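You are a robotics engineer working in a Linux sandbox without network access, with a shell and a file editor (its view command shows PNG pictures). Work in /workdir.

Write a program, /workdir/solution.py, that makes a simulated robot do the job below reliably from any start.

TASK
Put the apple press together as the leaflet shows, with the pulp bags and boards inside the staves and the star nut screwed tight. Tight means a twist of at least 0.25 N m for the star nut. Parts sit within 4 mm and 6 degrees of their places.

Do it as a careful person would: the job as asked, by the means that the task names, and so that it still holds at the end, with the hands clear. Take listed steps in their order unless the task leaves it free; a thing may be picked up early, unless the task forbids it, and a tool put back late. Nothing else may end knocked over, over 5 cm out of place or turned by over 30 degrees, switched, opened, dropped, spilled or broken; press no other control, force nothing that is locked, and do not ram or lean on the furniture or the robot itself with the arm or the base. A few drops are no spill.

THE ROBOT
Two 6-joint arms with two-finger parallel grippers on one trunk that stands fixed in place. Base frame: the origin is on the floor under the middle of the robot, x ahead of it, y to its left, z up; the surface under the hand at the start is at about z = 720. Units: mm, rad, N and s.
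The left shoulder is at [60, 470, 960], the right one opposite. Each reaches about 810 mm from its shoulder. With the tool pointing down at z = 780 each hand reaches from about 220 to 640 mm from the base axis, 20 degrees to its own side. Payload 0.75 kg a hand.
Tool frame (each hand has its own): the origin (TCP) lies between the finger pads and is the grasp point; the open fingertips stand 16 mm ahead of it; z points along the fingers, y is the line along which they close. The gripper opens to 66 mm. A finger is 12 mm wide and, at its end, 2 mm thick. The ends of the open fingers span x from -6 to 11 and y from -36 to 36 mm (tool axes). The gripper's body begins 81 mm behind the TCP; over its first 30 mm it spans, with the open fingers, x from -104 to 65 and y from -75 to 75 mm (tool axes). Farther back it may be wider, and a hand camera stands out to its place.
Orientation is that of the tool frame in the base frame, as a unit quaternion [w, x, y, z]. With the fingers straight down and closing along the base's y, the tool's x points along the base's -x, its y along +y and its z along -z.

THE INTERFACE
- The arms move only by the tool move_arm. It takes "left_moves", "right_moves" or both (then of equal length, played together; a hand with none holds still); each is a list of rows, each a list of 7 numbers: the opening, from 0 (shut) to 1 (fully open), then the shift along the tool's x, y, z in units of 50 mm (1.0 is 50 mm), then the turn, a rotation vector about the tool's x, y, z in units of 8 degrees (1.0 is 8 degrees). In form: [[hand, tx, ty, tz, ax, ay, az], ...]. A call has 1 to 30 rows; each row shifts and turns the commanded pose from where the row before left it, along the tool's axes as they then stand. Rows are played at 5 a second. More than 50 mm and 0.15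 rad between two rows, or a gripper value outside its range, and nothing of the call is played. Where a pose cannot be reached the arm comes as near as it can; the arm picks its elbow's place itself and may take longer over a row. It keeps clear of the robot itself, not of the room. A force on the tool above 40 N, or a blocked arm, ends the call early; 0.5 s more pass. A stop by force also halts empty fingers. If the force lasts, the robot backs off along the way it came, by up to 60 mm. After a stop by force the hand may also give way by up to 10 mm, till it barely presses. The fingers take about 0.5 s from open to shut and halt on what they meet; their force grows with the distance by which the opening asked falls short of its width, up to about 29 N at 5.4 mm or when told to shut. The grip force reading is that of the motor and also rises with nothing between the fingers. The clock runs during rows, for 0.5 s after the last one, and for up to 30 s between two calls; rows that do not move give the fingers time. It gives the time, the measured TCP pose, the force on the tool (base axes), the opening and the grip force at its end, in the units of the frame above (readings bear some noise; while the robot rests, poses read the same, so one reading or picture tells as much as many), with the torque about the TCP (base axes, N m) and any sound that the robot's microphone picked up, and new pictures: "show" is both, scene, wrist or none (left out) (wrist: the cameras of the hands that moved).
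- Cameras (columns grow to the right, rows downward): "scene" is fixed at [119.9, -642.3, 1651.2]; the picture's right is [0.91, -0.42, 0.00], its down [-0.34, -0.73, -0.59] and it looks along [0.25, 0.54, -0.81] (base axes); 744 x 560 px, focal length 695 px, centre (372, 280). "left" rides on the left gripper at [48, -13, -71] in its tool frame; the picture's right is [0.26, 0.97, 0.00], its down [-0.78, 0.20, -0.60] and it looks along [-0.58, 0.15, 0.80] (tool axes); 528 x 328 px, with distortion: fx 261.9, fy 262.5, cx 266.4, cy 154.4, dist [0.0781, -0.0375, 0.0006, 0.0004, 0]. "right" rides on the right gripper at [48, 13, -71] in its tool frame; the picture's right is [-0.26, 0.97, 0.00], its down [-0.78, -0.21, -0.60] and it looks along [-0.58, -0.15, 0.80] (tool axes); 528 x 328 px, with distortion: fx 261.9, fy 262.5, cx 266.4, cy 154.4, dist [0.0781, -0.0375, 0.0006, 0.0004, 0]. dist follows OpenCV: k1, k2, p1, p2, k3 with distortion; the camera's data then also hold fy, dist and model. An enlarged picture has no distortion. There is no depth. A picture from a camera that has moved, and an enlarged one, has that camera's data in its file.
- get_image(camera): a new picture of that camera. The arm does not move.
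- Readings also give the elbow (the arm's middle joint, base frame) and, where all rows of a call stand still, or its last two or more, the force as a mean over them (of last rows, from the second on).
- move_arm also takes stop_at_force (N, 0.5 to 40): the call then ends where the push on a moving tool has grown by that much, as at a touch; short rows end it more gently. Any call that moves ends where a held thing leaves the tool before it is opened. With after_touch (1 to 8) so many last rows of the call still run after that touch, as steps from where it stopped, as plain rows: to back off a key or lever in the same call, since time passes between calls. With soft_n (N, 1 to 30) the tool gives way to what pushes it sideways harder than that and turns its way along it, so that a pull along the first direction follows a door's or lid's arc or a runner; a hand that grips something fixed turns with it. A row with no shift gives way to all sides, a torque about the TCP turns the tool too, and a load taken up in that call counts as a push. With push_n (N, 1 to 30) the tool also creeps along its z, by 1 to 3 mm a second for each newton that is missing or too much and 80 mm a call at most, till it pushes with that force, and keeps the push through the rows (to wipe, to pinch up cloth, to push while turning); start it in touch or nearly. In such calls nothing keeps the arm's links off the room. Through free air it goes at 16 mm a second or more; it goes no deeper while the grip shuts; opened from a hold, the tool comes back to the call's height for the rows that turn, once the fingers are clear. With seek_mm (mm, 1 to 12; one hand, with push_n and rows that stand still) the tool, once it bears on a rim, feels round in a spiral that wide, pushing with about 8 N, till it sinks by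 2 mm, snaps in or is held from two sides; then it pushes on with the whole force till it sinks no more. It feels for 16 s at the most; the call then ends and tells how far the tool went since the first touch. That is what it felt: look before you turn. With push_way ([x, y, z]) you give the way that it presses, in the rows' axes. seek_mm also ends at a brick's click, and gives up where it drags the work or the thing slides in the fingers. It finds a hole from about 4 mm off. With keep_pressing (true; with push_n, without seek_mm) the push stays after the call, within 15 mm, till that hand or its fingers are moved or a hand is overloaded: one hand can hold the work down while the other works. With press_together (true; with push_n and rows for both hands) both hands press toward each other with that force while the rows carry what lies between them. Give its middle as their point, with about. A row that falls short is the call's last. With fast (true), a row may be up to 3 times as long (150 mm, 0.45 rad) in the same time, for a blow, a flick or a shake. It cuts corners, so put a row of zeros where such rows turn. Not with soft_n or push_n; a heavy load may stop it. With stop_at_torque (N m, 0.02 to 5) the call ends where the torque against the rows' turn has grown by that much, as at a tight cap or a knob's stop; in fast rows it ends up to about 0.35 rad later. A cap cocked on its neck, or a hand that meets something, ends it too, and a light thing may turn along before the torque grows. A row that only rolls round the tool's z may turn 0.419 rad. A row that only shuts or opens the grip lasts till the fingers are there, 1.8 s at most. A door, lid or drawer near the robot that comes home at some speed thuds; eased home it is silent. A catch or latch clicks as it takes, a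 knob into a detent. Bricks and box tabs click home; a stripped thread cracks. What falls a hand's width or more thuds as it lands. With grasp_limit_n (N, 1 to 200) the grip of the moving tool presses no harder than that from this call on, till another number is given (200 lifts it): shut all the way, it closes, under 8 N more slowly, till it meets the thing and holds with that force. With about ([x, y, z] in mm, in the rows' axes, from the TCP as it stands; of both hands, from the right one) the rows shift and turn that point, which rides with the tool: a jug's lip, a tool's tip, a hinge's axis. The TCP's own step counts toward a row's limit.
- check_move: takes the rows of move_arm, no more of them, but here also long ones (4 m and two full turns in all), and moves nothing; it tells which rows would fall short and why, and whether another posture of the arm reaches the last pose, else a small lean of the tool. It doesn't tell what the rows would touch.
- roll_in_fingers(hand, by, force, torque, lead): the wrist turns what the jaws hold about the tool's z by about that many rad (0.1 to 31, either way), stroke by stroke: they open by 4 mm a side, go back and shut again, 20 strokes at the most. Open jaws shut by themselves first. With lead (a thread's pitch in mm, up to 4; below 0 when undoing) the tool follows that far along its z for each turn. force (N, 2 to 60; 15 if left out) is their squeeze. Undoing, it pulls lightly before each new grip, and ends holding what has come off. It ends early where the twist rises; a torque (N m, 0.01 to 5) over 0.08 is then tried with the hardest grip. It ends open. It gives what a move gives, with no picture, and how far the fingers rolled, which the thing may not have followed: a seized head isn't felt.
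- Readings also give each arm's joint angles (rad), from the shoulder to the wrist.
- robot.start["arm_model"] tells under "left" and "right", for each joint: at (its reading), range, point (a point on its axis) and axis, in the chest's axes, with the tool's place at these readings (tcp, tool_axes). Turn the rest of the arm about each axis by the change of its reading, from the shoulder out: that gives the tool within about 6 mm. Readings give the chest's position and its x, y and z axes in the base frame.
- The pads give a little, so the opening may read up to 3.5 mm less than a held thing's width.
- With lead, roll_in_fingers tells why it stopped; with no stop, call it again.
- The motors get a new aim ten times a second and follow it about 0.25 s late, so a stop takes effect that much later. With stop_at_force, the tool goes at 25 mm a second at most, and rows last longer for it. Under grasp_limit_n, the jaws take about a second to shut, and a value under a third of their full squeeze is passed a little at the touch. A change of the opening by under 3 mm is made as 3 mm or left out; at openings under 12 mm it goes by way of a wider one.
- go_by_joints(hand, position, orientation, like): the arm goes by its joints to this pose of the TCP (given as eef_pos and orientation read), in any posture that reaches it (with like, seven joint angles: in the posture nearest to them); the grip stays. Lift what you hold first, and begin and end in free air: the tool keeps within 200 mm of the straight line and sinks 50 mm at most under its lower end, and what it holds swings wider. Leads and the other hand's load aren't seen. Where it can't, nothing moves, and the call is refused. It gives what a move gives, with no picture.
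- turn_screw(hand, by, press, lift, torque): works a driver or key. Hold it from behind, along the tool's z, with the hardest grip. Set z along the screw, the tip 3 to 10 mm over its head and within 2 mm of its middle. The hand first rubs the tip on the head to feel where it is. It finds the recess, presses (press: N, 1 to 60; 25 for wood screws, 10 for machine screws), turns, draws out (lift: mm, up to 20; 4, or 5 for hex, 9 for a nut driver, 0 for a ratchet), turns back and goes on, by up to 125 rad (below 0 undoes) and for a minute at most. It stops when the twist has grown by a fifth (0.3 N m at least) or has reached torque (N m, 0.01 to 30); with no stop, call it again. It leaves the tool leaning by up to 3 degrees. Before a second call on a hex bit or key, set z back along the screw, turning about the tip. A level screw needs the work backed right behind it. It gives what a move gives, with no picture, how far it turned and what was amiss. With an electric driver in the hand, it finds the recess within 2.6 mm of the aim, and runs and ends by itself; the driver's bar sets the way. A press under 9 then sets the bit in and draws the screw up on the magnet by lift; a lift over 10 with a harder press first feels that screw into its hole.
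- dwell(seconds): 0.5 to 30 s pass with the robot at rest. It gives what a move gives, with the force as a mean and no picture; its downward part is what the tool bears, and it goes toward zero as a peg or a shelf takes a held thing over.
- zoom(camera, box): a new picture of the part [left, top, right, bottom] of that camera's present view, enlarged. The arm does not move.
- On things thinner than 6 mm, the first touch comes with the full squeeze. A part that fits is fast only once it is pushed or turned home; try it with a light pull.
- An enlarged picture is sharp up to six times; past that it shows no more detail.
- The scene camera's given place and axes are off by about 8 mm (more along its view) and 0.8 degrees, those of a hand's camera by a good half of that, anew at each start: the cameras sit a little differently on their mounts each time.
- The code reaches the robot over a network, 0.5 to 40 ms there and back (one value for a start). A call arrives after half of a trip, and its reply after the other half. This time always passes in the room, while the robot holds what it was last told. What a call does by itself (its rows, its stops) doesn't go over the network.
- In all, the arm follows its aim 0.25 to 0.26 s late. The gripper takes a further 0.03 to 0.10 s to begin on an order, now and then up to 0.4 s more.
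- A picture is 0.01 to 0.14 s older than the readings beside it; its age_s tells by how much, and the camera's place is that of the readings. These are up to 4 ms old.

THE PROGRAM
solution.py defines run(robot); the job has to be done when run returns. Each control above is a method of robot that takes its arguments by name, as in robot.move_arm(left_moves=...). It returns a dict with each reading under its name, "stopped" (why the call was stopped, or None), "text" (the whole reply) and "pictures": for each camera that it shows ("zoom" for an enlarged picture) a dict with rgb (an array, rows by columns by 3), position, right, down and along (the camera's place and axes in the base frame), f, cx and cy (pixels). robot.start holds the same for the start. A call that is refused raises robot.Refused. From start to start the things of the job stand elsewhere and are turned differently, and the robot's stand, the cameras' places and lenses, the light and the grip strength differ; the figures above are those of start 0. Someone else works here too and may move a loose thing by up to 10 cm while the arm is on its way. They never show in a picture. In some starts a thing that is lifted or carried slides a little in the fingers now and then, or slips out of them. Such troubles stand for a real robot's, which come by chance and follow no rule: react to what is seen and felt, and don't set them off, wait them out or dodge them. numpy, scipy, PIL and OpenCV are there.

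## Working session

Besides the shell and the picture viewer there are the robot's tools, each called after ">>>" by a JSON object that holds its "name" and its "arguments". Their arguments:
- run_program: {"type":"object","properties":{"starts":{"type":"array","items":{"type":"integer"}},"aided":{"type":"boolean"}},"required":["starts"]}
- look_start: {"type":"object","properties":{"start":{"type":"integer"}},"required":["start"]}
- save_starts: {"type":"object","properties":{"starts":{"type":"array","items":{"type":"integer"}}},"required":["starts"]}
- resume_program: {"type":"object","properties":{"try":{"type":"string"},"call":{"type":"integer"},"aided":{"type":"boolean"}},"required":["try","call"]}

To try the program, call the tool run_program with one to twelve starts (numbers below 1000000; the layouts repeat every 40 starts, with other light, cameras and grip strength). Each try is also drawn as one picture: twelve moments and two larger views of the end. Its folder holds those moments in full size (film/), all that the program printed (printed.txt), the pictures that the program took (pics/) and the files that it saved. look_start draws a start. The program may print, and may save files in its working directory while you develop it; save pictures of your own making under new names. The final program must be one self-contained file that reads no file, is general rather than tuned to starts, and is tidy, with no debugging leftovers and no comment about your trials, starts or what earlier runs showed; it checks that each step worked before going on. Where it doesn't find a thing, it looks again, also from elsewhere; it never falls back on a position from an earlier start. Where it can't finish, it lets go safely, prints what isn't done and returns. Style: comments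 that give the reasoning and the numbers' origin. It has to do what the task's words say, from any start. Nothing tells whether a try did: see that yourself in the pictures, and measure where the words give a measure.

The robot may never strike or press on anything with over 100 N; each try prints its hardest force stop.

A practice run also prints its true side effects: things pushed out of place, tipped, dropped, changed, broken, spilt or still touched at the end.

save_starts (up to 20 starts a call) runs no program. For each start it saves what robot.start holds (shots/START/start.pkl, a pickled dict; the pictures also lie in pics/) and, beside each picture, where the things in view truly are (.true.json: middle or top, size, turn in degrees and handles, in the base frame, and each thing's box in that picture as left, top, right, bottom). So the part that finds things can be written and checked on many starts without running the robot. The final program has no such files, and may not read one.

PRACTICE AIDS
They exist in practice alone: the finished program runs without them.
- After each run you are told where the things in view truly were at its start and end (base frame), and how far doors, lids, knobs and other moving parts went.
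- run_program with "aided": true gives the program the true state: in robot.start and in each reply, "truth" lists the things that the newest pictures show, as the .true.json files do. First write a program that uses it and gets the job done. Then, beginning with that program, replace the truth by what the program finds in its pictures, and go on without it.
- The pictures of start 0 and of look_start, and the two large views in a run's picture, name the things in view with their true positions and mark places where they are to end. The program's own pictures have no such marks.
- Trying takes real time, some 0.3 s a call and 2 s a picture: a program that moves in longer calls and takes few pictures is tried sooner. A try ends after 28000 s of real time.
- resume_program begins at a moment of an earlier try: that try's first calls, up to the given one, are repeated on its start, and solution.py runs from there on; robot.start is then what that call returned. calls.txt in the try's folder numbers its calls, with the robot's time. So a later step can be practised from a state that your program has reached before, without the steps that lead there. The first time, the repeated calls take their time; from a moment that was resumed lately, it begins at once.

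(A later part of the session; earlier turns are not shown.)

```bash
cd /workdir && cat src/p65_search.py src/p30_shapes.py; grep -n "board" runs/069_start21/log.txt | head -40 | cut -c1-200
```

```text
# --------------------------------------------------------------- searching

def unhidden(picture, points, bodies=()):
    """Which points (base axes) a picture shows, not behind the robot or these bodies."""
    view = inv(picture.T)
    seen = apply(view, points)
    shown = picture.shows(seen)
    shown[shown] = ~hidden(seen[shown], [(b, view @ T) for b, T in picture.robot_solids + list(bodies)])
    return shown


def sketch(picture, mesh, T):
    """A few points of a mesh's edges as a picture would show them, relative to the mesh's middle."""
    C = inv(picture.T) @ T
    index, outer = mesh.edges_from(inv(C)[:3, 3])
    points, outward = apply(C, mesh.points[index]), mesh.outward[index] @ C[:3, :3].T
    uv = picture.pixels(points)
    along = picture.pixels(points + 0.1 * mesh.tangents[index] @ C[:3, :3].T) - uv
    weights = np.cumsum(np.linalg.norm(along, axis=1) * mesh.lengths[index] * np.where(outer, 1.0, 0.5))
    count = int(30 + mesh.radius / 2)
    some = np.searchsorted(weights, (np.arange(count) + 0.5) / count * weights[-1])
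    middle = picture.pixels(apply(C, mesh.middle))
    return (uv[some] - middle, direction_bins(along[some, ::-1] * [-1, 1]),
            picture.pixels(points[some] - 3 * outward[some]) - middle,
            picture.pixels((points + 5 * outward)[some[outer[some]]]) - middle)


def search(kind, pictures, region, level, count, rests=None):
    """The likeliest poses of a thing that lies at about this level in (x from, to, y from, to), best first.

    Wherever the pictures show its colour, its edges are laid over them in every way that it can lie.
    """
    mesh, found = kind.mesh, []
    step = max(4.0, mesh.radius / 25)
    grid = np.stack(np.meshgrid(np.arange(*region[:2], step), np.arange(*region[2:], step)), -1).reshape(-1, 2)
    for rest, period in rests or kind.rests:
        places = np.c_[grid, np.full(len(grid), level + apply(rest, mesh.middle)[2])]
        shown = np.array([unhidden(p, places) for p in pictures])
        pixels = np.array([p.pixels(apply(inv(p.T), places)) for p in pictures], np.float32)
        px_per_mm = [p.f / np.linalg.norm(places[s] - p.T[:3, 3], axis=1).mean() if s.any() else 1
                     for p, s in zip(pictures, shown)]
        coloured = np.array([p.colour_at(uv, kind.colour, int(1.6 * mesh.radius * k) + 1)
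                             for p, uv, k in zip(pictures, pixels, px_per_mm)]) > 0.16
        worth = np.flatnonzero((coloured & shown).sum(0) > 0.65 * shown.sum(0))
        turns = math.ceil(period * mesh.radius / (1.9 * step))
        ways = [turn(Z, period * k / turns) @ rest for k in range(turns)]
        # Within a tile the thing looks the same but for a shift.
        tiles = np.unique(grid[worth] // (20 * step), axis=0, return_inverse=True)[1].ravel()
        for tile in np.unique(tiles):
            here = worth[tiles == tile]
            merit, views = np.zeros((turns, len(here))), np.full(len(here), 0.6)
            centre = shift(*grid[here].mean(0), level)
            for v in np.argsort(-shown[:, here].mean(1) * np.minimum(px_per_mm, 1.2))[:5]:
                if shown[v, here].any():
                    p, at, seen = pictures[v], pixels[v, here][:, None], shown[v, here]
                    blur = min((2, 4, 7), key=lambda b: abs(b - 0.75 * step * px_per_mm[v]))
                    views += seen
                    for k, way in enumerate(ways):
                        uv, bins, within, without = sketch(p, mesh, centre @ way)
                        merit[k] += seen * (p.edges_at(at + uv, bins, blur).mean(1)
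                                            + 0.4 * p.colour_at(at + within, kind.colour).mean(1)
                                            - 0.15 * p.colour_at(at + without, kind.colour).mean(1))
            merit /= views
            for i in np.argsort(-merit.max(0))[:6]:
                found.append((merit[:, i].max(), shift(*grid[here[i]], level) @ ways[merit[:, i].argmax()], id(rest)))
    kept = []
    for merit, T, rest in sorted(found, key=lambda f: -f[0]):
        if len(kept) < count and all(r != rest or apart(T @ shift(*mesh.middle), K @ shift(*mesh.middle))[0]
                                     > 0.3 * mesh.radius for K, r in kept):
            kept.append((T, rest))
    return [T for T, _ in kept]


# ------------------------------------------------------------------ shapes
# Sizes are those of the parts themselves, measured in calibrated close-up pictures.  A part's origin
# is the middle of its underside as it stands in the finished press (the pan's: on the table).

TABLE = 720.0           # table top, from the robot's description
BOARD_TOP = 729.0       # the parts are laid out on and beside two 9 mm work boards
FLOOR = 30.0            # the pan's floor, over the table
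POCKET_RADIUS = 61.0    # twelve pockets, every 30 degrees from the rib
POCKET_TOP = 48.5
SPINDLE_TOP = 180.0
STAVE_LENGTH = 120.0
PITCH = 2.0             # of the spindle's thread


class Kind:
    """A sort of thing: its look (mesh, colour), the convex solids that it fills, and the ways it can lie.

    Each of `rests` is (turn about x, turn about z before that, turn after which it looks the same), in degrees.
    The mesh is true to about `vague` mm, which no number of edges in a picture can make up for.
    """

    def __init__(self, name, colour, rests, faces, solids=None, vague=0.3, **look):
        self.name, self.colour, self.vague = name, colour, vague
        self.mesh = Mesh(*faces, **look)
        self.solids = [Solid(s) for s in (faces if solids is None else solids)]
        self.rests = [(self.resting(turn(X, rad(over)) @ turn(Z, rad(round_z))), rad(period))
                      for over, round_z, period in rests]

    def resting(self, T):
        """The pose T, shifted so that the thing stands on the origin."""
        x, y, _ = apply(T, self.mesh.middle)
        return shift(-x, -y, -apply(T, self.mesh.corners)[:, 2].min()) @ T


def half_round(r, flat, n):
    a = np.linspace(math.asin(flat / r), math.pi - math.asin(flat / r), n)
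    return r * np.c_[np.cos(a), np.sin(a)]


def bored_disc(r, height):
    return lathe([(r, 0), (r, height), (8.7, height), (6.7, height - 2), (6.7, 0)], 32, closed=True)


def fence(inner, outer, z0, z1):
    return loft([ring(outer, z0), ring(outer, z1), ring(inner, z1), ring(inner, z0)], closed=True)


def pan_kind():
    """Its rib lies along x and its spout points along -y; what is drawn of it looks the same every 30 degrees."""
    pocket = fence(rectangle(10.5, 22.5), rectangle(17.5, 29.6), FLOOR, POCKET_TOP)
    faces = [lathe([(87, 24), (91.2, 45.8), (90.7, 45.8), (84.5, FLOOR)], 48),
             lathe([(6, FLOOR), (6, SPINDLE_TOP - 1), (5, SPINDLE_TOP)], 16)]
    faces += [apply(turn(Z, rad(30 * k)) @ shift(POCKET_RADIUS), pocket) for k in range(12)]
    solids = [lathe([(94, 0), (94, POCKET_TOP)], 16), lathe([(6.2, FLOOR), (6.2, SPINDLE_TOP)], 12),
              box(-8, 8, -116, -90, 0, 37)]
    return Kind("pan", "red", [(0, 0, 30)], faces, solids, vague=0.15)


LUGS = [box(x - 3.5, x + 3.5, -12.5, 12.5, 20, 45) for x in (66, -66)]


def hoop_kind():
    """A skirt that goes round the staves, a rim that lies on them, and two lugs on its x axis."""
    band = lathe([(72.5, 0), (72.5, 20), (55, 20), (55, 17), (69, 17), (69, 0)], 48, closed=True)
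    sectors = [apply(turn(Z, rad(30 * k)), prism([[73, -19.5], [73, 19.5], [54, 14.5], [54, -14.5]], 0, 20))
               for k in range(12)]
    return Kind("hoop", "red", [(0, 0, 180)], [band] + LUGS, sectors + LUGS, vague=0.4)


def nut_kind():
    a = np.arange(36) * rad(10)
    star = ((24.5 + 3.7 * np.cos(6 * a)) * np.array([np.cos(a), np.sin(a)])).T
    hub = lathe([(14, 0), (14, 14)], 16)
    return Kind("nut", "black", [(0, 0, 60), (53, 0, 360), (90, 0, 360), (180, 0, 60)],
                [prism(star, 14, 28), hub], [prism(star[::6], 14, 28), hub], vague=0.6, spacing=2.0, relief=0.15)


PAN, HOOP, NUT = pan_kind(), hoop_kind(), nut_kind()
STAVE = Kind("stave", "oak", [(90, 90, 180), (90, 0, 180)], [box(-5, 5, -11, 11, 0, STAVE_LENGTH)],
             vague=0.2, spacing=2.5, rounding=1.5)
BAG = Kind("bag", "cream", [(0, 0, 360), (90, 0, 180), (90, 180, 180), (90, 162, 360)],
           [prism(half_round(50, 9, 21), 0, 85)], [prism(half_round(50, 9, 11), 0, 85)], vague=0.6, rounding=4.0)
BOARD = Kind("board", "oak", [(0, 0, 360), (90, 0, 180), (90, 180, 180)],
             [prism(half_round(52, 8, 21), 0, 16)], [prism(half_round(52, 8, 11), 0, 16)], rounding=1.2)
BLOCK = Kind("block", "walnut", [(0, 0, 1), (90, 0, 180)], [bored_disc(28, 28.5)], [prism(circle(28, 16), 0, 28.5)])
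WASHER = Kind("washer", "grey", [(0, 0, 1), (90, 0, 180)], [bored_disc(21, 12)], [prism(circle(21, 16), 0, 12)])

# The staves wait in two rows of six sockets.
SOCKETS = [shift(x, y) for x in (-31, 31) for y in range(-110, 111, 44)]
RACK = Kind("rack", "oak", [(0, 0, 180)], [apply(T, STAVE.mesh.quads) for T in SOCKETS], spacing=5.0, rounding=1.5)
TRAY = Kind("rack's board", "beech", [], [apply(T, fence(rectangle(13, 26), rectangle(19, 32), 0, 10)) for T in SOCKETS],
            [box(-60, 250, -135, 135, TABLE - BOARD_TOP, 0), box(-41, -21, -127, 127, 0, 11),
             box(21, 41, -127, 127, 0, 11)], spacing=6.0)
MAT = Kind("work board", "beech", [(0, 0, 90)], [prism(rectangle(270, 270), 0, BOARD_TOP - TABLE)], spacing=6.0)
# An A3 card that leans back by 30 degrees on a foot.
LEAFLET = Kind("leaflet", "white", [(0, 0, 360)],
               [loft([ring(oblong(x - 2, x + 2, -211, 211), z) for x, z in ((0, 0), (147, 257))])],
               [loft([ring(oblong(-4, 195, -214, 214), 0), ring(oblong(143, 153, -214, 214), 260)])], spacing=10.0)


def finger(side):
    sections = [(-75, -21, 21, 6, 27), (-43, -27, 27, 5, 27), (16, -2, 8, 0, 1.5)]     # z, x from, to, y from, to
    return Solid(loft([ring(oblong(x0, x1, *sorted((side * y0, side * y1))), z) for z, x0, x1, y0, y1 in sections]))


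FULL_OPENING = 66.0
FINGERS = [finger(1), finger(-1)]
# In the tool's axes: the fingers' rail, the gripper's body, and the housings on either side of it.
PALM = [Solid(b) for b in (box(-20, 20, -75, 75, -100, -73), box(-40, 30, -38, 38, -175, -90),
                           box(-118, -30, -24, 24, -140, -92))]
CAMERA_HOUSING = Solid(box(20, 63, -27, 27, -100, -72))
# In the axes of the links: turret, upper arm, the two halves of the forearm, wrist.
LIMBS = [Solid(b) for b in (box(-50, 50, -62, 62, -127, 35), box(-30, 75, -52, 52, 0, 325),
                            box(-30, 30, -50, 50, -20, 200), box(-30, 30, -38, 38, 0, 115),
                            box(-25, 25, -36, 36, -20, 50))]


def hand_solids(T, opening):
    fingers = [(f, T @ shift(y=side * opening / 2)) for f, side in zip(FINGERS, (1, -1))]
    return fingers + [(s, T) for s in PALM + [CAMERA_HOUSING]]


def arm_solids(frames, opening):
    return hand_solids(frames[-1], opening) + list(zip(LIMBS[1:], frames[1:]))
51:  75     0 candidates board 0.62 (188,403) l91 | 0.61 (188,385) l91 | 0.59 (189,534) l90 | 0.55 (189,383) l92 | 0.50 (502,-393) l2
77:  97     0   fit 67 board l like 0.59 score 0.77 col 0.98 n 81 surp 1.3 moved [-1.45 -1.56  4.45] [-1.09  2.1  -0.37]
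78:  98     0   fit 68 board l like 0.52 score 0.74 col 0.70 n 87 surp 2.9 moved [ 0.53 -7.39 -3.67] [-1.27  4.08 -0.51]
79: 100     0   fit 69 board l like 0.26 score 0.53 col 0.49 n 99 surp 3.0 moved [ 8.82  6.65 -1.74] [ 1.69 -5.71 -0.05]
80: 101     0   fit 70 board l like 0.15 score 0.47 col 0.23 n 104 surp 1.4 moved [ 4.03 -2.44  0.83] [ 0.56  2.04 -0.37]
81: 103     0   fit 71 board l like 0.29 score 0.61 col 0.71 n 91 surp 3.7 moved [-3.88  2.58 -0.4 ] [ -1.83  -0.64 -13.63]
82: 104     0   fit 72 board l like 0.37 score 0.64 col 0.59 n 105 surp 3.2 moved [  0.38 -10.49   5.78] [ 2.63 -0.92 -0.37]
83: 104     0   fit 73 board ll like 0.32 score 0.64 col 0.57 n 207 surp 1.9 moved [-0.63  2.22 -4.77] [ 1.11  0.06 -0.39]
84: 104     0   fit 74 board ll like 0.30 score 0.64 col 0.58 n 210 surp 2.0 moved [-0.71 -3.38 -0.06] [-0.04 -0.16 -0.18]
85: 104     0 confirm ['hoop', 'bag', 'bag', 'block', 'nut', 'washer', 'board', 'board'] false: ['board']
86: 106     0   fit 75 board r like 0.66 score 0.81 col 1.00 n 84 surp 1.7 moved [-0.33 -0.93  0.12] [1.84 0.35 5.97]
87: 108     0   fit 76 board r like 0.66 score 0.81 col 0.68 n 97 surp 2.3 moved [ 0.32 -3.08 -3.41] [-1.28 -4.51  7.45]
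88: 108     0   fit 77 board rr like 0.63 score 0.79 col 0.83 n 183 surp 2.1 moved [-0.17 -0.15  0.76] [-0.53 -2.7   6.42]
89: 108     0   fit 78 board rr like 0.67 score 0.80 col 0.82 n 187 surp 0.7 moved [-0.16  0.47 -0.03] [-0.05 -0.11 -0.17]
90: 108     0 confirm ['board'] false: []
93: 108     0 rack's board [325.57 221.79 733.41] z 728.41 lean 0.03 yaw 1.69
94: 108     0 work board [ 381.36 -312.15  724.37] z 719.87 lean 0.01 yaw 0.51
101: 108     0 board [188.19 533.46 741.96] z 771.94 lean 89.84 yaw -89.89
102: 108     0 board [ 500.04 -389.46  737.02] z 728.97 lean 0.12 yaw -71.01
162: 184     0 order board0 board6
163: 184     0 plan board0 right [ 500.04 -389.46  737.02] -> board0 [394.19 -33.24 835.01] cost 5.83 tilt 16 w 40.79 way [24.94  1.81 27.  ]
164: 190     0   fit 110 board slr like 0.56 score 0.75 col 0.71 n 226 surp 2.4 moved [-0.41  1.26 -0.57] [ 0.39 -0.65  0.38]
169: 200     0   fit 112 board slr like 0.29 score 0.69 col 0.75 n 220 surp 3.8 moved [-1.93 -0.76  0.14] [0.07 1.06 5.92]
170: 200     0   fit 113 board slr like 0.63 score 0.81 col 0.76 n 220 surp 4.0 moved [-1.8  -0.77 -0.54] [-0.26  1.    8.61]
173: 200     0 plan board0 right held -> board0 [394.22 -33.36 835.03] cost 0.46 tilt 16 w 40.00 way [24.94  1.81 27.  ]
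175: 206     0   fit 115 board slr like 0.68 score 0.83 col 0.69 n 166 surp 0.8 moved [ 0.01 -0.09 -0.2 ] [-0.07  0.09  0.11]
177: 210     0   fit 117 board lr like 0.70 score 0.83 col 0.63 n 142 surp 1.0 moved [0.07 0.19 0.74] [0.11 0.07 0.03]
181: 214     0   fit 118 board lr like 0.68 score 0.79 col 0.65 n 138 surp 0.6 moved [ 0.09 -0.04  0.22] [-0.   -0.15 -0.05]
184: 220     0   fit 120 board slr like 0.72 score 0.81 col 0.73 n 192 surp 1.5 moved [-0.26 -0.62 -0.17] [-0.1   0.17 -0.03]
185: 220     0 FILLED board0 misfit 0.5 mm 0.2 deg
186: 220     0 CHECKPOINT board0
202:<run_path>.Stuck: a board would not go into its place
```

```bash
cd /workdir && for s in 20 21 22 23 24 25 26 27 28 29; do echo "== $s"; grep -E "candidates board|confirm|board (ll|rr|lr|rl) " runs/069_start$s/log.txt | head -12 | cut -c1-170; done
```

```text
== 20
  69     0 candidates board 0.60 (509,-347) l5 | 0.51 (424,-193) l4 | 0.39 (415,-192) l95 | 0.35 (202,-288) l89 | 0.35 (501,-337) l91
  86     0   fit 63 board rr like 0.77 score 0.82 col 0.92 n 190 surp 1.9 moved [ 0.13 -1.13  2.56] [-0.18  2.13  0.35]
  86     0   fit 64 board rr like 0.76 score 0.82 col 0.91 n 188 surp 2.8 moved [-0.78 -0.04 -0.22] [-0.05 -0.47  0.11]
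  90     0   fit 67 board rr like 0.79 score 0.84 col 1.00 n 187 surp 1.0 moved [1.92 1.07 1.78] [ 2.   -0.37  0.32]
  94     0 confirm ['hoop', 'bag', 'bag', 'block', 'nut', 'washer', 'board', 'board'] false: []
 701     0 confirm ['block'] false: ['block']
 713     0 confirm ['block'] false: []
== 21
  75     0 candidates board 0.62 (188,403) l91 | 0.61 (188,385) l91 | 0.59 (189,534) l90 | 0.55 (189,383) l92 | 0.50 (502,-393) l2
 104     0   fit 73 board ll like 0.32 score 0.64 col 0.57 n 207 surp 1.9 moved [-0.63  2.22 -4.77] [ 1.11  0.06 -0.39]
 104     0   fit 74 board ll like 0.30 score 0.64 col 0.58 n 210 surp 2.0 moved [-0.71 -3.38 -0.06] [-0.04 -0.16 -0.18]
 104     0 confirm ['hoop', 'bag', 'bag', 'block', 'nut', 'washer', 'board', 'board'] false: ['board']
 108     0   fit 77 board rr like 0.63 score 0.79 col 0.83 n 183 surp 2.1 moved [-0.17 -0.15  0.76] [-0.53 -2.7   6.42]
 108     0   fit 78 board rr like 0.67 score 0.80 col 0.82 n 187 surp 0.7 moved [-0.16  0.47 -0.03] [-0.05 -0.11 -0.17]
 108     0 confirm ['board'] false: []
 210     0   fit 117 board lr like 0.70 score 0.83 col 0.63 n 142 surp 1.0 moved [0.07 0.19 0.74] [0.11 0.07 0.03]
 214     0   fit 118 board lr like 0.68 score 0.79 col 0.65 n 138 surp 0.6 moved [ 0.09 -0.04  0.22] [-0.   -0.15 -0.05]
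== 22
  69     0 candidates board 0.70 (553,-280) l6 | 0.54 (242,431) l93 | 0.51 (243,414) l89 | 0.50 (176,505) l88 | 0.46 (475,-145) l1
  90     0   fit 63 board rr like 0.73 score 0.84 col 0.99 n 201 surp 1.0 moved [-0.11 -1.61  1.93] [ 1.23  0.17 -0.31]
 100     0   fit 73 board ll like 0.36 score 0.64 col 0.93 n 147 surp 1.9 moved [-1.84  1.74 -0.82] [0.43 4.54 0.05]
 100     0   fit 74 board ll like 0.30 score 0.53 col 1.00 n 141 surp 3.5 moved [-0.41 -0.6   0.01] [0.01 0.19 0.2 ]
 100     0 confirm ['hoop', 'bag', 'bag', 'block', 'nut', 'washer', 'board', 'board'] false: []
 179     0   fit 97 board lr like 0.62 score 0.82 col 0.88 n 187 surp 2.5 moved [-2.26  1.07  0.85] [0.17 1.28 2.59]
 182     0   fit 98 board lr like 0.65 score 0.82 col 0.91 n 170 surp 1.3 moved [ 0.06 -0.11  0.08] [-0.11 -0.11 -0.03]
 186     0   fit 99 board lr like 0.68 score 0.82 col 0.90 n 170 surp 1.4 moved [ 0.03 -0.01  0.08] [-0.15 -0.2   0.07]
 190     0   fit 100 board lr like 0.69 score 0.82 col 0.93 n 174 surp 1.6 moved [-0.42  0.74 -0.28] [ 0.16 -0.25  0.08]
== 23
  71     0 candidates board 0.55 (533,-461) l1 | 0.42 (518,-293) l96 | 0.40 (525,-293) l2 | 0.30 (515,-306) l90 | 0.24 (553,255) l3
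  79     0   fit 50 board rr like 0.73 score 0.83 col 0.99 n 196 surp 1.6 moved [-2.78  1.06 -0.27] [ 0.74  0.57 -0.22]
  79     0   fit 51 board rr like 0.71 score 0.83 col 0.99 n 194 surp 1.5 moved [-0.09 -0.06 -0.13] [0.14 0.09 0.04]
 100     0 confirm ['hoop', 'bag', 'bag', 'block', 'nut', 'washer', 'board', 'board'] false: ['board']
 104     0   fit 76 board rr like 0.52 score 0.82 col 0.88 n 208 surp 1.2 moved [-1.67  0.46  1.06] [ 1.35 -0.24 -0.1 ]
 104     0   fit 77 board rr like 0.55 score 0.82 col 0.92 n 206 surp 1.2 moved [-0.29 -0.09 -0.16] [ 0.07 -0.14  0.14]
 104     0 confirm ['board'] false: []
 181     0   fit 101 board lr like 0.58 score 0.82 col 0.74 n 130 surp 0.7 moved [ 0.02 -0.06 -0.96] [-0.22  0.41  0.25]
 185     0   fit 103 board lr like 0.64 score 0.83 col 0.70 n 137 surp 1.2 moved [0.17 0.01 0.33] [-0.16 -0.21 -0.13]
 188     0   fit 104 board lr like 0.60 score 0.83 col 0.67 n 128 surp 1.2 moved [-0.03 -0.29  0.06] [0.16 0.06 0.01]
 193     0   fit 106 board lr like 0.68 score 0.83 col 0.67 n 138 surp 1.6 moved [-0.35 -0.16 -0.67] [-0.05  1.03 -0.03]
 210     0   fit 109 board lr like 0.60 score 0.80 col 0.56 n 147 surp 4.7 moved [-1.91  1.05 -0.7 ] [-0.29 -0.29  7.73]
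== 24
  71     0 candidates board 0.53 (551,281) l3 | 0.52 (507,-376) l1 | 0.43 (482,-241) l1 | 0.32 (477,-239) l94
  75     0   fit 44 board rr like 0.76 score 0.84 col 0.98 n 194 surp 0.6 moved [-1.94  0.14 -0.15] [0.02 0.29 0.03]
  75     0   fit 45 board rr like 0.74 score 0.84 col 0.98 n 194 surp 1.0 moved [-0.23  0.04 -0.09] [ 0.02 -0.03  0.03]
  99     0 confirm ['hoop', 'bag', 'bag', 'block', 'nut', 'washer', 'board', 'board'] false: ['board']
 103     0   fit 75 board rr like 0.72 score 0.82 col 0.99 n 213 surp 0.7 moved [-0.95  0.04  1.68] [-0.52  0.67 -0.26]
 103     0   fit 76 board rr like 0.72 score 0.82 col 0.99 n 214 surp 1.2 moved [-0.35  0.12 -0.17] [-0.07 -0.19  0.12]
 103     0 confirm ['board'] false: []
 193     0   fit 99 board lr like 0.64 score 0.83 col 0.95 n 138 surp 2.0 moved [-0.75  0.81  0.09] [0.28 0.06 3.11]
 197     0   fit 101 board lr like 0.70 score 0.82 col 0.94 n 130 surp 1.1 moved [-0.02  0.14  0.21] [ 0.48 -0.04  0.04]
 202     0   fit 102 board lr like 0.69 score 0.81 col 0.95 n 128 surp 1.7 moved [-0.13 -0.14 -0.01] [-0.12  0.1   0.1 ]
 213     0   fit 105 board lr like 0.70 score 0.82 col 0.99 n 105 surp 1.4 moved [ 0.12 -0.61  0.15] [-0.27 -0.16 -0.4 ]
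 222     0   fit 107 board lr like 0.68 score 0.82 col 0.90 n 136 surp 2.5 moved [ 1.65  0.08 -1.03] [ 0.62  0.58 -3.97]
== 25
  67     0 candidates board 0.49 (524,-407) l8 | 0.43 (192,-363) l90 | 0.32 (519,-417) l91 | 0.32 (489,-275) l2 | 0.28 (192,-383) l90
  83     0   fit 60 board rr like 0.28 score 0.60 col 0.31 n 182 surp 1.5 moved [-3.3  -3.38 -3.45] [ 1.11 -3.26 -0.23]
  83     0   fit 61 board rr like 0.38 score 0.59 col 0.32 n 182 surp 2.1 moved [-2.47 -4.2   0.01] [-0.01 -0.06  0.05]
  92     0   fit 70 board rr like 0.73 score 0.81 col 1.00 n 206 surp 1.7 moved [-0.76  0.7   1.97] [ 1.68  1.18 -0.66]
  92     0 confirm ['hoop', 'bag', 'bag', 'block', 'nut', 'washer', 'board', 'board'] false: []
 174     0   fit 95 board lr like 0.66 score 0.81 col 0.83 n 166 surp 3.1 moved [ 0.88 -0.56 -0.05] [ 0.47 -0.07 -4.89]
 178     0   fit 97 board lr like 0.64 score 0.81 col 0.81 n 169 surp 0.7 moved [-0.07 -0.02 -0.06] [ 0.01  0.04 -0.04]
 181     0   fit 98 board lr like 0.70 score 0.81 col 0.81 n 168 surp 0.6 moved [-0.05  0.29 -0.29] [-0.04  0.02  0.05]
 184     0   fit 99 board lr like 0.72 score 0.81 col 0.80 n 167 surp 1.0 moved [ 0.   -0.02  0.12] [0.06 0.08 0.05]
 189     0   fit 101 board lr like 0.69 score 0.80 col 0.92 n 196 surp 1.9 moved [-0.69  0.34 -0.17] [-0.4   0.17  0.01]
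== 26
  71     0 candidates board 0.56 (569,-257) l7 | 0.47 (522,-95) l3 | 0.38 (524,-91) l2 | 0.19 (511,-95) l89
  94     0   fit 69 board rr like 0.76 score 0.83 col 0.99 n 190 surp 1.2 moved [-1.59 -0.11  2.78] [2.87 1.59 2.21]
  98     0   fit 72 board rr like 0.79 score 0.85 col 1.00 n 186 surp 0.9 moved [ 0.19  1.4  -2.61] [ 1.81 -0.87 -0.57]
  98     0   fit 73 board rr like 0.70 score 0.83 col 0.99 n 185 surp 2.1 moved [-0.37 -0.06 -0.3 ] [-0.06 -0.18  0.18]
  98     0 confirm ['hoop', 'bag', 'bag', 'block', 'nut', 'washer', 'board', 'board'] false: []
 180     0   fit 97 board lr like 0.68 score 0.84 col 0.68 n 143 surp 3.0 moved [-1.28  0.83  0.  ] [-1.11 -0.57  4.67]
 185     0   fit 99 board lr like 0.73 score 0.83 col 0.72 n 143 surp 1.4 moved [ 0.06  0.04 -0.06] [ 0.03 -0.01  0.01]
 189     0   fit 101 board lr like 0.64 score 0.83 col 0.90 n 144 surp 1.1 moved [0.08 0.26 0.32] [-0.13 -0.02  0.02]
 196     0   fit 102 board lr like 0.73 score 0.81 col 0.89 n 143 surp 1.3 moved [ 0.02 -0.06  0.14] [ 0.28 -0.25  0.03]
 201     0   fit 104 board lr like 0.71 score 0.82 col 0.67 n 141 surp 0.9 moved [-0.06 -0.02 -0.04] [-0.13  0.19  0.01]
 236     0   fit 111 board lr like 0.62 score 0.79 col 0.70 n 205 surp 2.1 moved [ 0.3  -0.04 -0.3 ] [ 0.13 -0.16 -0.05]
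 246     0   fit 113 board lr like 0.66 score 0.79 col 0.76 n 185 surp 2.5 moved [ 0.29  0.6  -0.12] [ 0.11 -0.19 -2.92]
== 27
  69     0 candidates board 0.62 (517,-408) l7 | 0.46 (482,-293) l1 | 0.37 (185,-498) l88 | 0.30 (185,-477) l88 | 0.28 (182,-568) l95
  77     0   fit 47 board rr like 0.76 score 0.81 col 0.99 n 201 surp 1.6 moved [-2.12 -0.53  2.31] [ 0.36  3.32 -1.1 ]
  78     0   fit 49 board rr like 0.74 score 0.82 col 1.00 n 194 surp 2.8 moved [-9.87 -1.64  3.48] [-0.44 -0.63  1.25]
  78     0   fit 50 board rr like 0.74 score 0.82 col 1.00 n 193 surp 1.6 moved [-0.97 -0.08 -0.21] [-0.08 -0.19  0.08]
  93     0 confirm ['hoop', 'bag', 'bag', 'block', 'nut', 'washer', 'board', 'board'] false: []
== 28
  71     0 candidates board 0.64 (668,-269) l9 | 0.57 (637,-167) l2 | 0.46 (640,305) l5 | 0.35 (629,306) l92 | 0.31 (630,-160) l93
  84     0   fit 55 board rr like 0.76 score 0.84 col 0.88 n 199 surp 0.9 moved [-0.72  0.52  2.61] [-0.65  0.76 -0.14]
  85     0   fit 57 board rr like 0.70 score 0.83 col 0.91 n 197 surp 1.3 moved [-1.08  0.23  2.79] [0.59 1.08 0.1 ]
  85     0   fit 58 board rr like 0.69 score 0.83 col 0.91 n 196 surp 1.3 moved [-0.06 -0.12 -0.1 ] [-0.02 -0.07  0.06]
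  96     0 confirm ['hoop', 'bag', 'bag', 'block', 'nut', 'washer', 'board', 'board'] false: []
 227     0   fit 115 board lr like 0.67 score 0.79 col 0.66 n 183 surp 2.8 moved [ 2.02 -0.51 -2.81] [-0.17 -0.99 -2.48]
 231     0   fit 117 board lr like 0.72 score 0.80 col 0.63 n 175 surp 1.2 moved [ 0.01 -0.2   0.14] [-0.15 -0.33 -0.11]
 238     0   fit 118 board lr like 0.70 score 0.80 col 0.61 n 172 surp 1.1 moved [-0.02 -0.03  0.06] [-0.05 -0.15 -0.18]
 243     0   fit 120 board lr like 0.73 score 0.81 col 0.63 n 189 surp 1.6 moved [-0.41 -0.28  0.45] [ 0.19 -1.32 -0.64]
== 29
  69     0 candidates board 0.57 (624,-296) l4 | 0.53 (674,-429) l5 | 0.47 (617,-298) l100 | 0.41 (620,-296) l89 | 0.39 (669,185) l2
  90     0   fit 65 board rr like 0.63 score 0.80 col 1.00 n 211 surp 2.4 moved [ 3.56 -0.26 -5.03] [-0.43 -7.39 -0.48]
  90     0   fit 66 board rr like 0.61 score 0.81 col 1.00 n 210 surp 1.2 moved [-1.37 -0.21 -0.14] [-0.04 -0.19  0.39]
  97     0   fit 73 board rr like 0.72 score 0.82 col 1.00 n 215 surp 2.2 moved [ 0.63 -0.68  4.14] [ 0.01  7.86 -1.07]
  97     0 confirm ['hoop', 'bag', 'bag', 'block', 'nut', 'washer', 'board', 'board'] false: []
```

```bash
cd /workdir && grep -n "CHECKPOINT" runs/069_start29/log.txt | tail -3; awk '/CHECKPOINT stave/{n++} n>=12' runs/069_start29/log.txt | grep -v " fit " | cut -c1-200 | head -150
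```

```text
501: 795     0 CHECKPOINT stave9
526: 844     0 CHECKPOINT stave11
545: 874     0 CHECKPOINT stave10
 874     0 CHECKPOINT stave10
 874     0 order hoop0
 874     0 plan hoop0 left [633.11 187.06 751.35] -> station [495.17 439.98 720.  ] cost 0.16 tilt 16 w 7.00 way [ 0.  0. 36.]
 880  1184 bring (tool axes) [ 1.02  0.25 -0.87] -> [ 1.02  0.25 -0.87] 0
 882  1187 bring (tool axes) [ 1.96  0.53 -0.5 ] -> [ 0.17 -1.49  0.28] 1
 884  1191 take True width 7.60 of 7.00
 892     0 bring (tool axes) [-1.33  1.05  1.43] -> [-1.33  1.05  1.43] 0
 892     0 arrive True off [-1.06  1.68  5.02] [0.16 0.   0.02] grasp off 0.6 mm 1.0 deg
 893  1206 sink -1.00 off [-1.53  2.59 -0.49] [ 0.34  0.13 -0.1 ] F [-1.9 -0.7  1.8]
 897  1209 deliver True off [-1.4   2.59 -0.37] [ 0.29  0.2  -0.14]
 899     0 plan hoop0 left [492.44 441.7  742.5 ] -> station [635.66 189.76 729.  ] cost 0.05 tilt 8 w 7.00 way [ 0.  0. 36.]
 906  1237 bring (tool axes) [ 0.69  0.07 -0.67] -> [ 0.69  0.07 -0.67] 0
 907  1238 bring (tool axes) [ 0.58 -0.56  0.34] -> [ 0.58 -0.56  0.34] 0
 909  1242 take True width 7.60 of 7.00
 917  1256 bring (tool axes) [-1.18  1.82  4.45] -> [-0.19  0.98  1.83] 1
 917  1256 arrive True off [0.97 0.09 4.16] [-0.04 -0.12  0.18] grasp off 1.1 mm 0.7 deg
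 918  1256 sink -1.00 off [ 1.86  0.32 -0.71] [ 0.02 -0.24  0.05] F [-0.2  0.5  1.1]
 921  1259 deliver True off [ 1.25 -0.59  0.27] [ 0.05 -0.12  0.1 ]
 923     0 plan hoop0 left [634.29 190.01 751.5 ] -> station [636.15 242.23 729.  ] cost 0.04 tilt 8 w 7.00 way [ 0.  0. 36.]
 930  1282 bring (tool axes) [-1.52  1.01  0.31] -> [-0.17 -0.02  0.3 ] 1
 931  1283 bring (tool axes) [-0.19  0.52  0.76] -> [-0.19  0.52  0.76] 0
 933  1286 take True width 7.60 of 7.00
 939     0 bring (tool axes) [-1.12  0.51  1.34] -> [-1.12  0.51  1.34] 0
 939     0 arrive True off [ 0.5  -0.93  4.51] [ 0.16 -0.21 -0.06] grasp off 0.5 mm 0.4 deg
 940  1292 sink -1.00 off [ 1.57 -1.32 -1.22] [ 0.09 -0.45 -0.01] F [-2.5  0.8  4.1]
 944  1295 deliver True off [ 1.17 -1.4   0.29] [ 0.03 -0.09 -0.03]
 947     0 plan hoop0 left [635.19 243.64 751.5 ] -> station [510.71 447.76 720.  ] cost 0.00 tilt 0 w 7.00 way [ 0.  0. 36.]
 954  1317 bring (tool axes) [ 0.06  1.87 -0.05] -> [-0.03 -0.28 -0.95] 1
 955  1319 bring (tool axes) [-0.18  0.57  1.65] -> [-0.18  0.57  1.65] 0
 957  1322 take True width 7.60 of 7.00
 964     0 bring (tool axes) [ 0.52 -1.06  1.47] -> [ 0.52 -1.06  1.47] 0
 964     0 arrive True off [-1.08  0.52  4.54] [ 0.02  0.47 -0.05] grasp off 2.2 mm 0.7 deg
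 965  1335 sink -1.00 off [-0.64  0.49 -0.34] [ 0.02  0.38 -0.04] F [-0.5  0.5  3.1]
 968  1337 deliver True off [-0.43  0.74 -0.31] [-0.03  0.34 -0.  ]
 970     0 plan hoop0 left [509.83 449.12 742.5 ] -> station [646.95 251.79 729.  ] cost 0.00 tilt 0 w 7.00 way [ 0.  0. 36.]
 976  1364 bring (tool axes) [-0.65  0.2  -0.9 ] -> [-0.65  0.2  -0.9 ] 0
 977  1365 bring (tool axes) [-0.4  -0.3  -0.64] -> [-0.4  -0.3  -0.64] 0
 979  1368 take True width 7.60 of 7.00
 988     0 bring (tool axes) [-1.1  -0.08 -0.81] -> [-1.1  -0.08 -0.81] 0
 988     0 arrive True off [0.08 1.09 6.81] [ 0.2  -0.11 -0.33] grasp off 0.8 mm 0.3 deg
 989  1383 sink -1.00 off [ 0.59  1.15 -1.11] [ 0.2  -0.13 -0.32] F [ 1.  -0.1  1.7]
 993  1386 deliver True off [ 0.62  1.52 -1.52] [ 0.31 -0.2  -0.3 ]
 995     0 plan hoop0 left [645.87 250.85 751.5 ] -> station [514.14 443.3  720.  ] cost 0.00 tilt 0 w 7.00 way [ 0.  0. 36.]
1001  1406 bring (tool axes) [ 0.04 -1.35 -0.75] -> [ 0.04 -1.35 -0.75] 0
1002  1407 bring (tool axes) [-0.72 -0.88  0.09] -> [-0.72 -0.88  0.09] 0
1004  1410 take True width 7.60 of 7.00
1010     0 bring (tool axes) [ 0.11 -0.31  0.88] -> [ 0.11 -0.31  0.88] 0
1010     0 arrive True off [ 0.3  -0.13  5.12] [0.06 0.01 0.1 ] grasp off 1.2 mm 1.2 deg
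1011  1421 sink -1.00 off [ 0.29 -0.06 -0.37] [0.05 0.01 0.09] F [-0.3 -0.5  1.9]
1014  1424 deliver True off [ 0.45 -0.56 -0.69] [-0.07 -0.09  0.17]
1016     0 plan hoop0 left [512.79 442.94 742.5 ] -> station [647.67 232.83 729.  ] cost 0.02 tilt 8 w 7.00 way [ 0.  0. 36.]
1022  1446 bring (tool axes) [-0.3   0.72 -1.56] -> [-0.3   0.72 -1.56] 0
1023  1447 bring (tool axes) [-1.27  0.04 -0.72] -> [-1.27  0.04 -0.72] 0
1025  1450 take True width 7.60 of 7.00
1034  1463 bring (tool axes) [-2.34 -2.99  3.8 ] -> [-0.45 -1.14  2.16] 1
1034  1463 arrive True off [1.13 0.14 3.79] [-0.03 -0.32 -0.08] grasp off 1.3 mm 0.2 deg
1035  1464 sink -1.00 off [-0.31  0.45  1.98] [-0.16 -0.08 -0.14] F [ 1.5 -0.8  0.5]
1039  1466 deliver True off [-0.27  0.17  1.83] [-0.15 -0.11 -0.13]
1041     0 plan hoop0 left [647.83 232.75 751.5 ] -> station [653.22 267.99 729.  ] cost 0.03 tilt 8 w 7.00 way [ 0.  0. 36.]
1047  1487 bring (tool axes) [-0.93 -0.32  1.13] -> [-0.93 -0.32  1.13] 0
1048  1489 bring (tool axes) [-0.78  0.42 -0.12] -> [-0.78  0.42 -0.12] 0
1050  1492 take True width 7.60 of 7.00
1060  1500 bring (tool axes) [-3.55 -1.75  2.58] -> [-0.87  0.48  1.83] 2
1060  1500 arrive True off [-0.49  0.61  4.07] [ 0.03 -0.05 -0.18] grasp off 1.6 mm 0.5 deg
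1061  1501 sink -1.00 off [-0.33  1.05  0.19] [ 0.04 -0.04 -0.22] F [ 0.9 -0.8  0.5]
1066  1504 deliver True off [-0.91  0.9   1.19] [-0.11 -0.01 -0.17]
1069     0 plan hoop0 left [652.88 266.68 751.5 ] -> station [635.83 217.82 729.  ] cost 0.14 tilt 8 w 7.00 way [ 0.  0. 36.]
1076  1531 bring (tool axes) [ 0.03  0.2  -0.27] -> [ 0.03  0.2  -0.27] 0
1077  1533 bring (tool axes) [ 0.15 -0.25  0.07] -> [ 0.15 -0.25  0.07] 0
1079  1536 take True width 7.60 of 7.00
1085     0 bring (tool axes) [0.44 0.21 0.07] -> [0.44 0.21 0.07] 0
1085     0 arrive True off [0.21 0.43 5.87] [ 0.18 -0.09 -0.23] grasp off 1.1 mm 0.8 deg
1086  1545 sink -1.00 off [-0.    0.58  0.32] [ 0.3   0.17 -0.13] F [-1.  -0.3  0.7]
1089  1547 deliver True off [-0.06  0.36  0.05] [ 0.28  0.31 -0.21]
1091     0 plan hoop0 left [635.82 217.3  751.5 ] -> station [633.77 255.3  729.  ] cost 0.01 tilt 0 w 7.00 way [ 0.  0. 36.]
1097  1569 bring (tool axes) [-0.29  1.25  0.56] -> [-0.29  1.25  0.56] 0
1098  1570 bring (tool axes) [-0.06  1.48  1.41] -> [-0.06  1.48  1.41] 0
1100  1573 take True width 7.60 of 7.00
1106     0 bring (tool axes) [-0.73  0.47  0.53] -> [-0.73  0.47  0.53] 0
1106     0 arrive True off [ 0.47 -0.73  5.47] [-0.01 -0.2   0.25] grasp off 2.7 mm 0.1 deg
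1107  1582 sink -1.00 off [ 1.42 -0.92 -1.59] [-0.06 -0.46  0.25] F [-6.2  3.   3.4]
1110  1584 deliver True off [ 1.4  -0.81 -1.25] [-0.02 -0.07  0.24]
1112     0 plan hoop0 left [631.99 256.21 751.5 ] -> station [641.65 223.58 729.  ] cost 0.02 tilt 0 w 7.00 way [ 0.  0. 36.]
1120  1613 bring (tool axes) [-1.86  0.13 -1.24] -> [-0.66 -0.38 -1.21] 2
1121  1615 bring (tool axes) [ 0.24 -0.85  0.01] -> [ 0.24 -0.85  0.01] 0
1123  1618 take True width 7.60 of 7.00
1129     0 bring (tool axes) [ 0.27 -2.37  1.66] -> [ 0.27 -2.37  1.66] 0
1129     0 arrive True off [ 2.37 -0.27  4.34] [ 0.38 -0.31 -0.06] grasp off 1.8 mm 0.3 deg
1130  1625 sink -1.00 off [ 2.21 -0.33  0.06] [ 0.37 -0.3  -0.06] F [-4.9  1.4  2.8]
1133  1628 deliver True off [ 2.56 -0.79  0.41] [-0.08  0.03  0.01]
1136     0 plan hoop0 left [639.51 225.98 751.5 ] -> station [473.53 454.57 720.  ] cost 0.00 tilt 0 w 7.00 way [ 0.  0. 36.]
1142  1649 bring (tool axes) [-0.96 -0.13  0.58] -> [-0.96 -0.13  0.58] 0
1143  1650 bring (tool axes) [-0.98 -0.39  1.44] -> [-0.98 -0.39  1.44] 0
1145  1654 take True width 7.60 of 7.00
1151     0 bring (tool axes) [1.78 0.43 0.7 ] -> [1.78 0.43 0.7 ] 0
1151     0 arrive True off [-0.44 -1.78  5.31] [-0.67 -0.01  0.08] grasp off 1.2 mm 0.2 deg
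1152  1666 sink -1.00 off [-0.42 -1.31  0.24] [-0.59 -0.01  0.08] F [-2.5  0.9  5. ]
1155  1668 deliver True off [-0.49 -1.08  0.12] [0.11 0.08 0.05]
1157     0 plan hoop0 left [471.68 454.84 742.5 ] -> station [533.07 421.67 720.  ] cost 0.00 tilt 0 w 7.00 way [ 0.  0. 36.]
1163  1691 bring (tool axes) [-0.65  0.5  -0.34] -> [-0.65  0.5  -0.34] 0
1164  1692 bring (tool axes) [-0.04  0.35 -0.59] -> [-0.04  0.35 -0.59] 0
1166  1696 take True width 7.60 of 7.00
1174     0 bring (tool axes) [0.88 1.92 1.91] -> [0.88 1.92 1.91] 0
1174     0 arrive True off [1.9  0.89 4.08] [ 0.24 -0.09 -0.11] grasp off 1.7 mm 0.5 deg
1175  1705 sink -1.00 off [ 1.69  0.14 -0.82] [ 0.06 -0.06 -0.2 ] F [-0.7 -0.2  3.1]
1179  1708 deliver True off [ 1.67  0.25 -0.84] [-0.05  0.14 -0.12]
1182     0 plan hoop0 left [532.18 423.26 742.5 ] -> station [499.55 452.24 720.  ] cost 0.00 tilt 0 w 7.00 way [ 0.  0. 36.]
1189  1727 bring (tool axes) [-0.23  0.52 -0.28] -> [-0.23  0.52 -0.28] 0
1190  1729 bring (tool axes) [ 0.42  0.77 -0.6 ] -> [ 0.42  0.77 -0.6 ] 0
1192  1732 take True width 7.60 of 7.00
1198     0 bring (tool axes) [-0.37  0.09  1.95] -> [-0.37  0.09  1.95] 0
1198     0 arrive True off [ 0.06 -0.38  4.05] [-0.2  -0.2  -0.02] grasp off 1.7 mm 1.0 deg
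1199  1746 sink -1.00 off [-1.11 -0.36 -1.62] [-0.13 -0.27 -0.01] F [ 0.6 -0.2 -0.1]
1202  1748 deliver True off [-1.09 -0.05 -0.13] [-0.14 -0.21 -0.02]
1204     0 plan hoop0 left [499.33 453.38 742.5 ] -> station [464.   449.58 720.  ] cost 0.00 tilt 0 w 7.00 way [ 0.  0. 36.]
1212  1772 bring (tool axes) [-1.19 -0.95  0.3 ] -> [-0.4  -0.86  1.7 ] 2
1213  1774 bring (tool axes) [-0.13  1.81 -0.65] -> [-0.13  1.81 -0.65] 0
1215  1777 take True width 7.60 of 7.00
1222     0 bring (tool axes) [-1.09  0.48 -0.51] -> [-1.09  0.48 -0.51] 0
1222     0 arrive True off [ 0.48 -1.09  6.51] [ 0.06  0.11 -0.28] grasp off 2.1 mm 0.3 deg
1223  1792 sink -1.00 off [ 0.71 -0.95 -0.94] [ 0.08  0.01 -0.3 ] F [-0.2  0.9  6.7]
1226  1795 deliver True off [ 0.24 -0.93  0.04] [ 0.07  0.24 -0.33]
1228     0 plan hoop0 left [463.31 450.23 742.5 ] -> station [504.88 465.42 720.  ] cost 0.00 tilt 0 w 7.00 way [ 0.  0. 36.]
1234  1815 bring (tool axes) [-0.63 -0.28 -0.58] -> [-0.63 -0.28 -0.58] 0
1235  1816 bring (tool axes) [-0.66  0.97  0.44] -> [-0.66  0.97  0.44] 0
1237  1819 take True width 7.60 of 7.00
1244  1830 arrive False off [ 1.33 -1.47 35.87] [ 0.04  0.07 -0.18] grasp off 4.2 mm 1.0 deg
1244  1830 deliver False off [ 1.33 -1.47 35.87] [ 0.04  0.07 -0.18]
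1244  1830 plan hoop0 left held -> station [642.19 254.21 729.  ] cost 0.26 tilt 1 w 8.60 way [ 0.  0. 36.]
1250     0 bring (tool axes) [ 0.98  0.49 -0.19] -> [ 0.98  0.49 -0.19] 0
1250     0 arrive True off [0.49 0.98 6.19] [ 0.11  0.15 -0.12] grasp off 2.3 mm 0.6 deg
1251  1856 sink -1.00 off [ 1.61  0.87 -0.48] [ 0.08 -0.12 -0.12] F [-2.1  0.9  1.1]
1254  1858 deliver True off [ 1.59  1.1  -0.33] [ 0.1  -0.13 -0.12]
1256     0 plan hoop0 left [641.15 253.83 751.5 ] -> station [640.69 226.3  729.  ] cost 0.00 tilt 0 w 7.00 way [ 0.  0. 36.]
1263  1881 bring (tool axes) [-1.02  1.64  0.98] -> [-0.14  1.42  0.98] 1
1264  1882 bring (tool axes) [0.15 0.45 0.94] -> [0.15 0.45 0.94] 0
1266  1886 take True width 7.60 of 7.00
1272  1892 arrive False off [ 0.28  0.41 33.04] [ 0.09 -0.3  -0.26] grasp off 4.2 mm 0.4 deg
1272  1892 deliver False off [ 0.28  0.41 33.04] [ 0.09 -0.3  -0.26]
1272  1892 plan hoop0 left held -> station [510.05 432.55 720.  ] cost 0.27 tilt 0 w 8.60 way [ 0.  0. 36.]
1278     0 bring (tool axes) [-1.39  0.64  1.35] -> [-1.39  0.64  1.35] 0
1278     0 arrive True off [ 0.63 -1.39  4.65] [ 0.16 -0.24 -0.2 ] grasp off 1.9 mm 0.7 deg
1279  1918 sink -1.00 off [ 0.31 -0.6  -1.2 ] [ 0.24 -0.21 -0.19] F [ 0.3 -0.4  0.7]
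1282  1920 deliver True off [ 0.49 -1.46 -1.87] [ 0.18 -0.23 -0.2 ]
1284     0 plan hoop0 left [511.18 433.36 742.5 ] -> station [512.15 452.82 720.  ] cost 0.00 tilt 0 w 7.00 way [ 0.  0. 36.]
1290  1940 bring (tool axes) [-0.15 -0.15 -1.9 ] -> [-0.15 -0.15 -1.9 ] 0
1291  1942 bring (tool axes) [ 0.38 -1.16  0.24] -> [ 0.38 -1.16  0.24] 0
1293  1945 take True width 7.60 of 7.00
1299     0 bring (tool axes) [2.18 0.39 0.52] -> [2.18 0.39 0.52] 0
1299     0 arrive True off [0.38 2.18 5.49] [ 0.42 -0.02  0.07] grasp off 1.6 mm 0.8 deg
```

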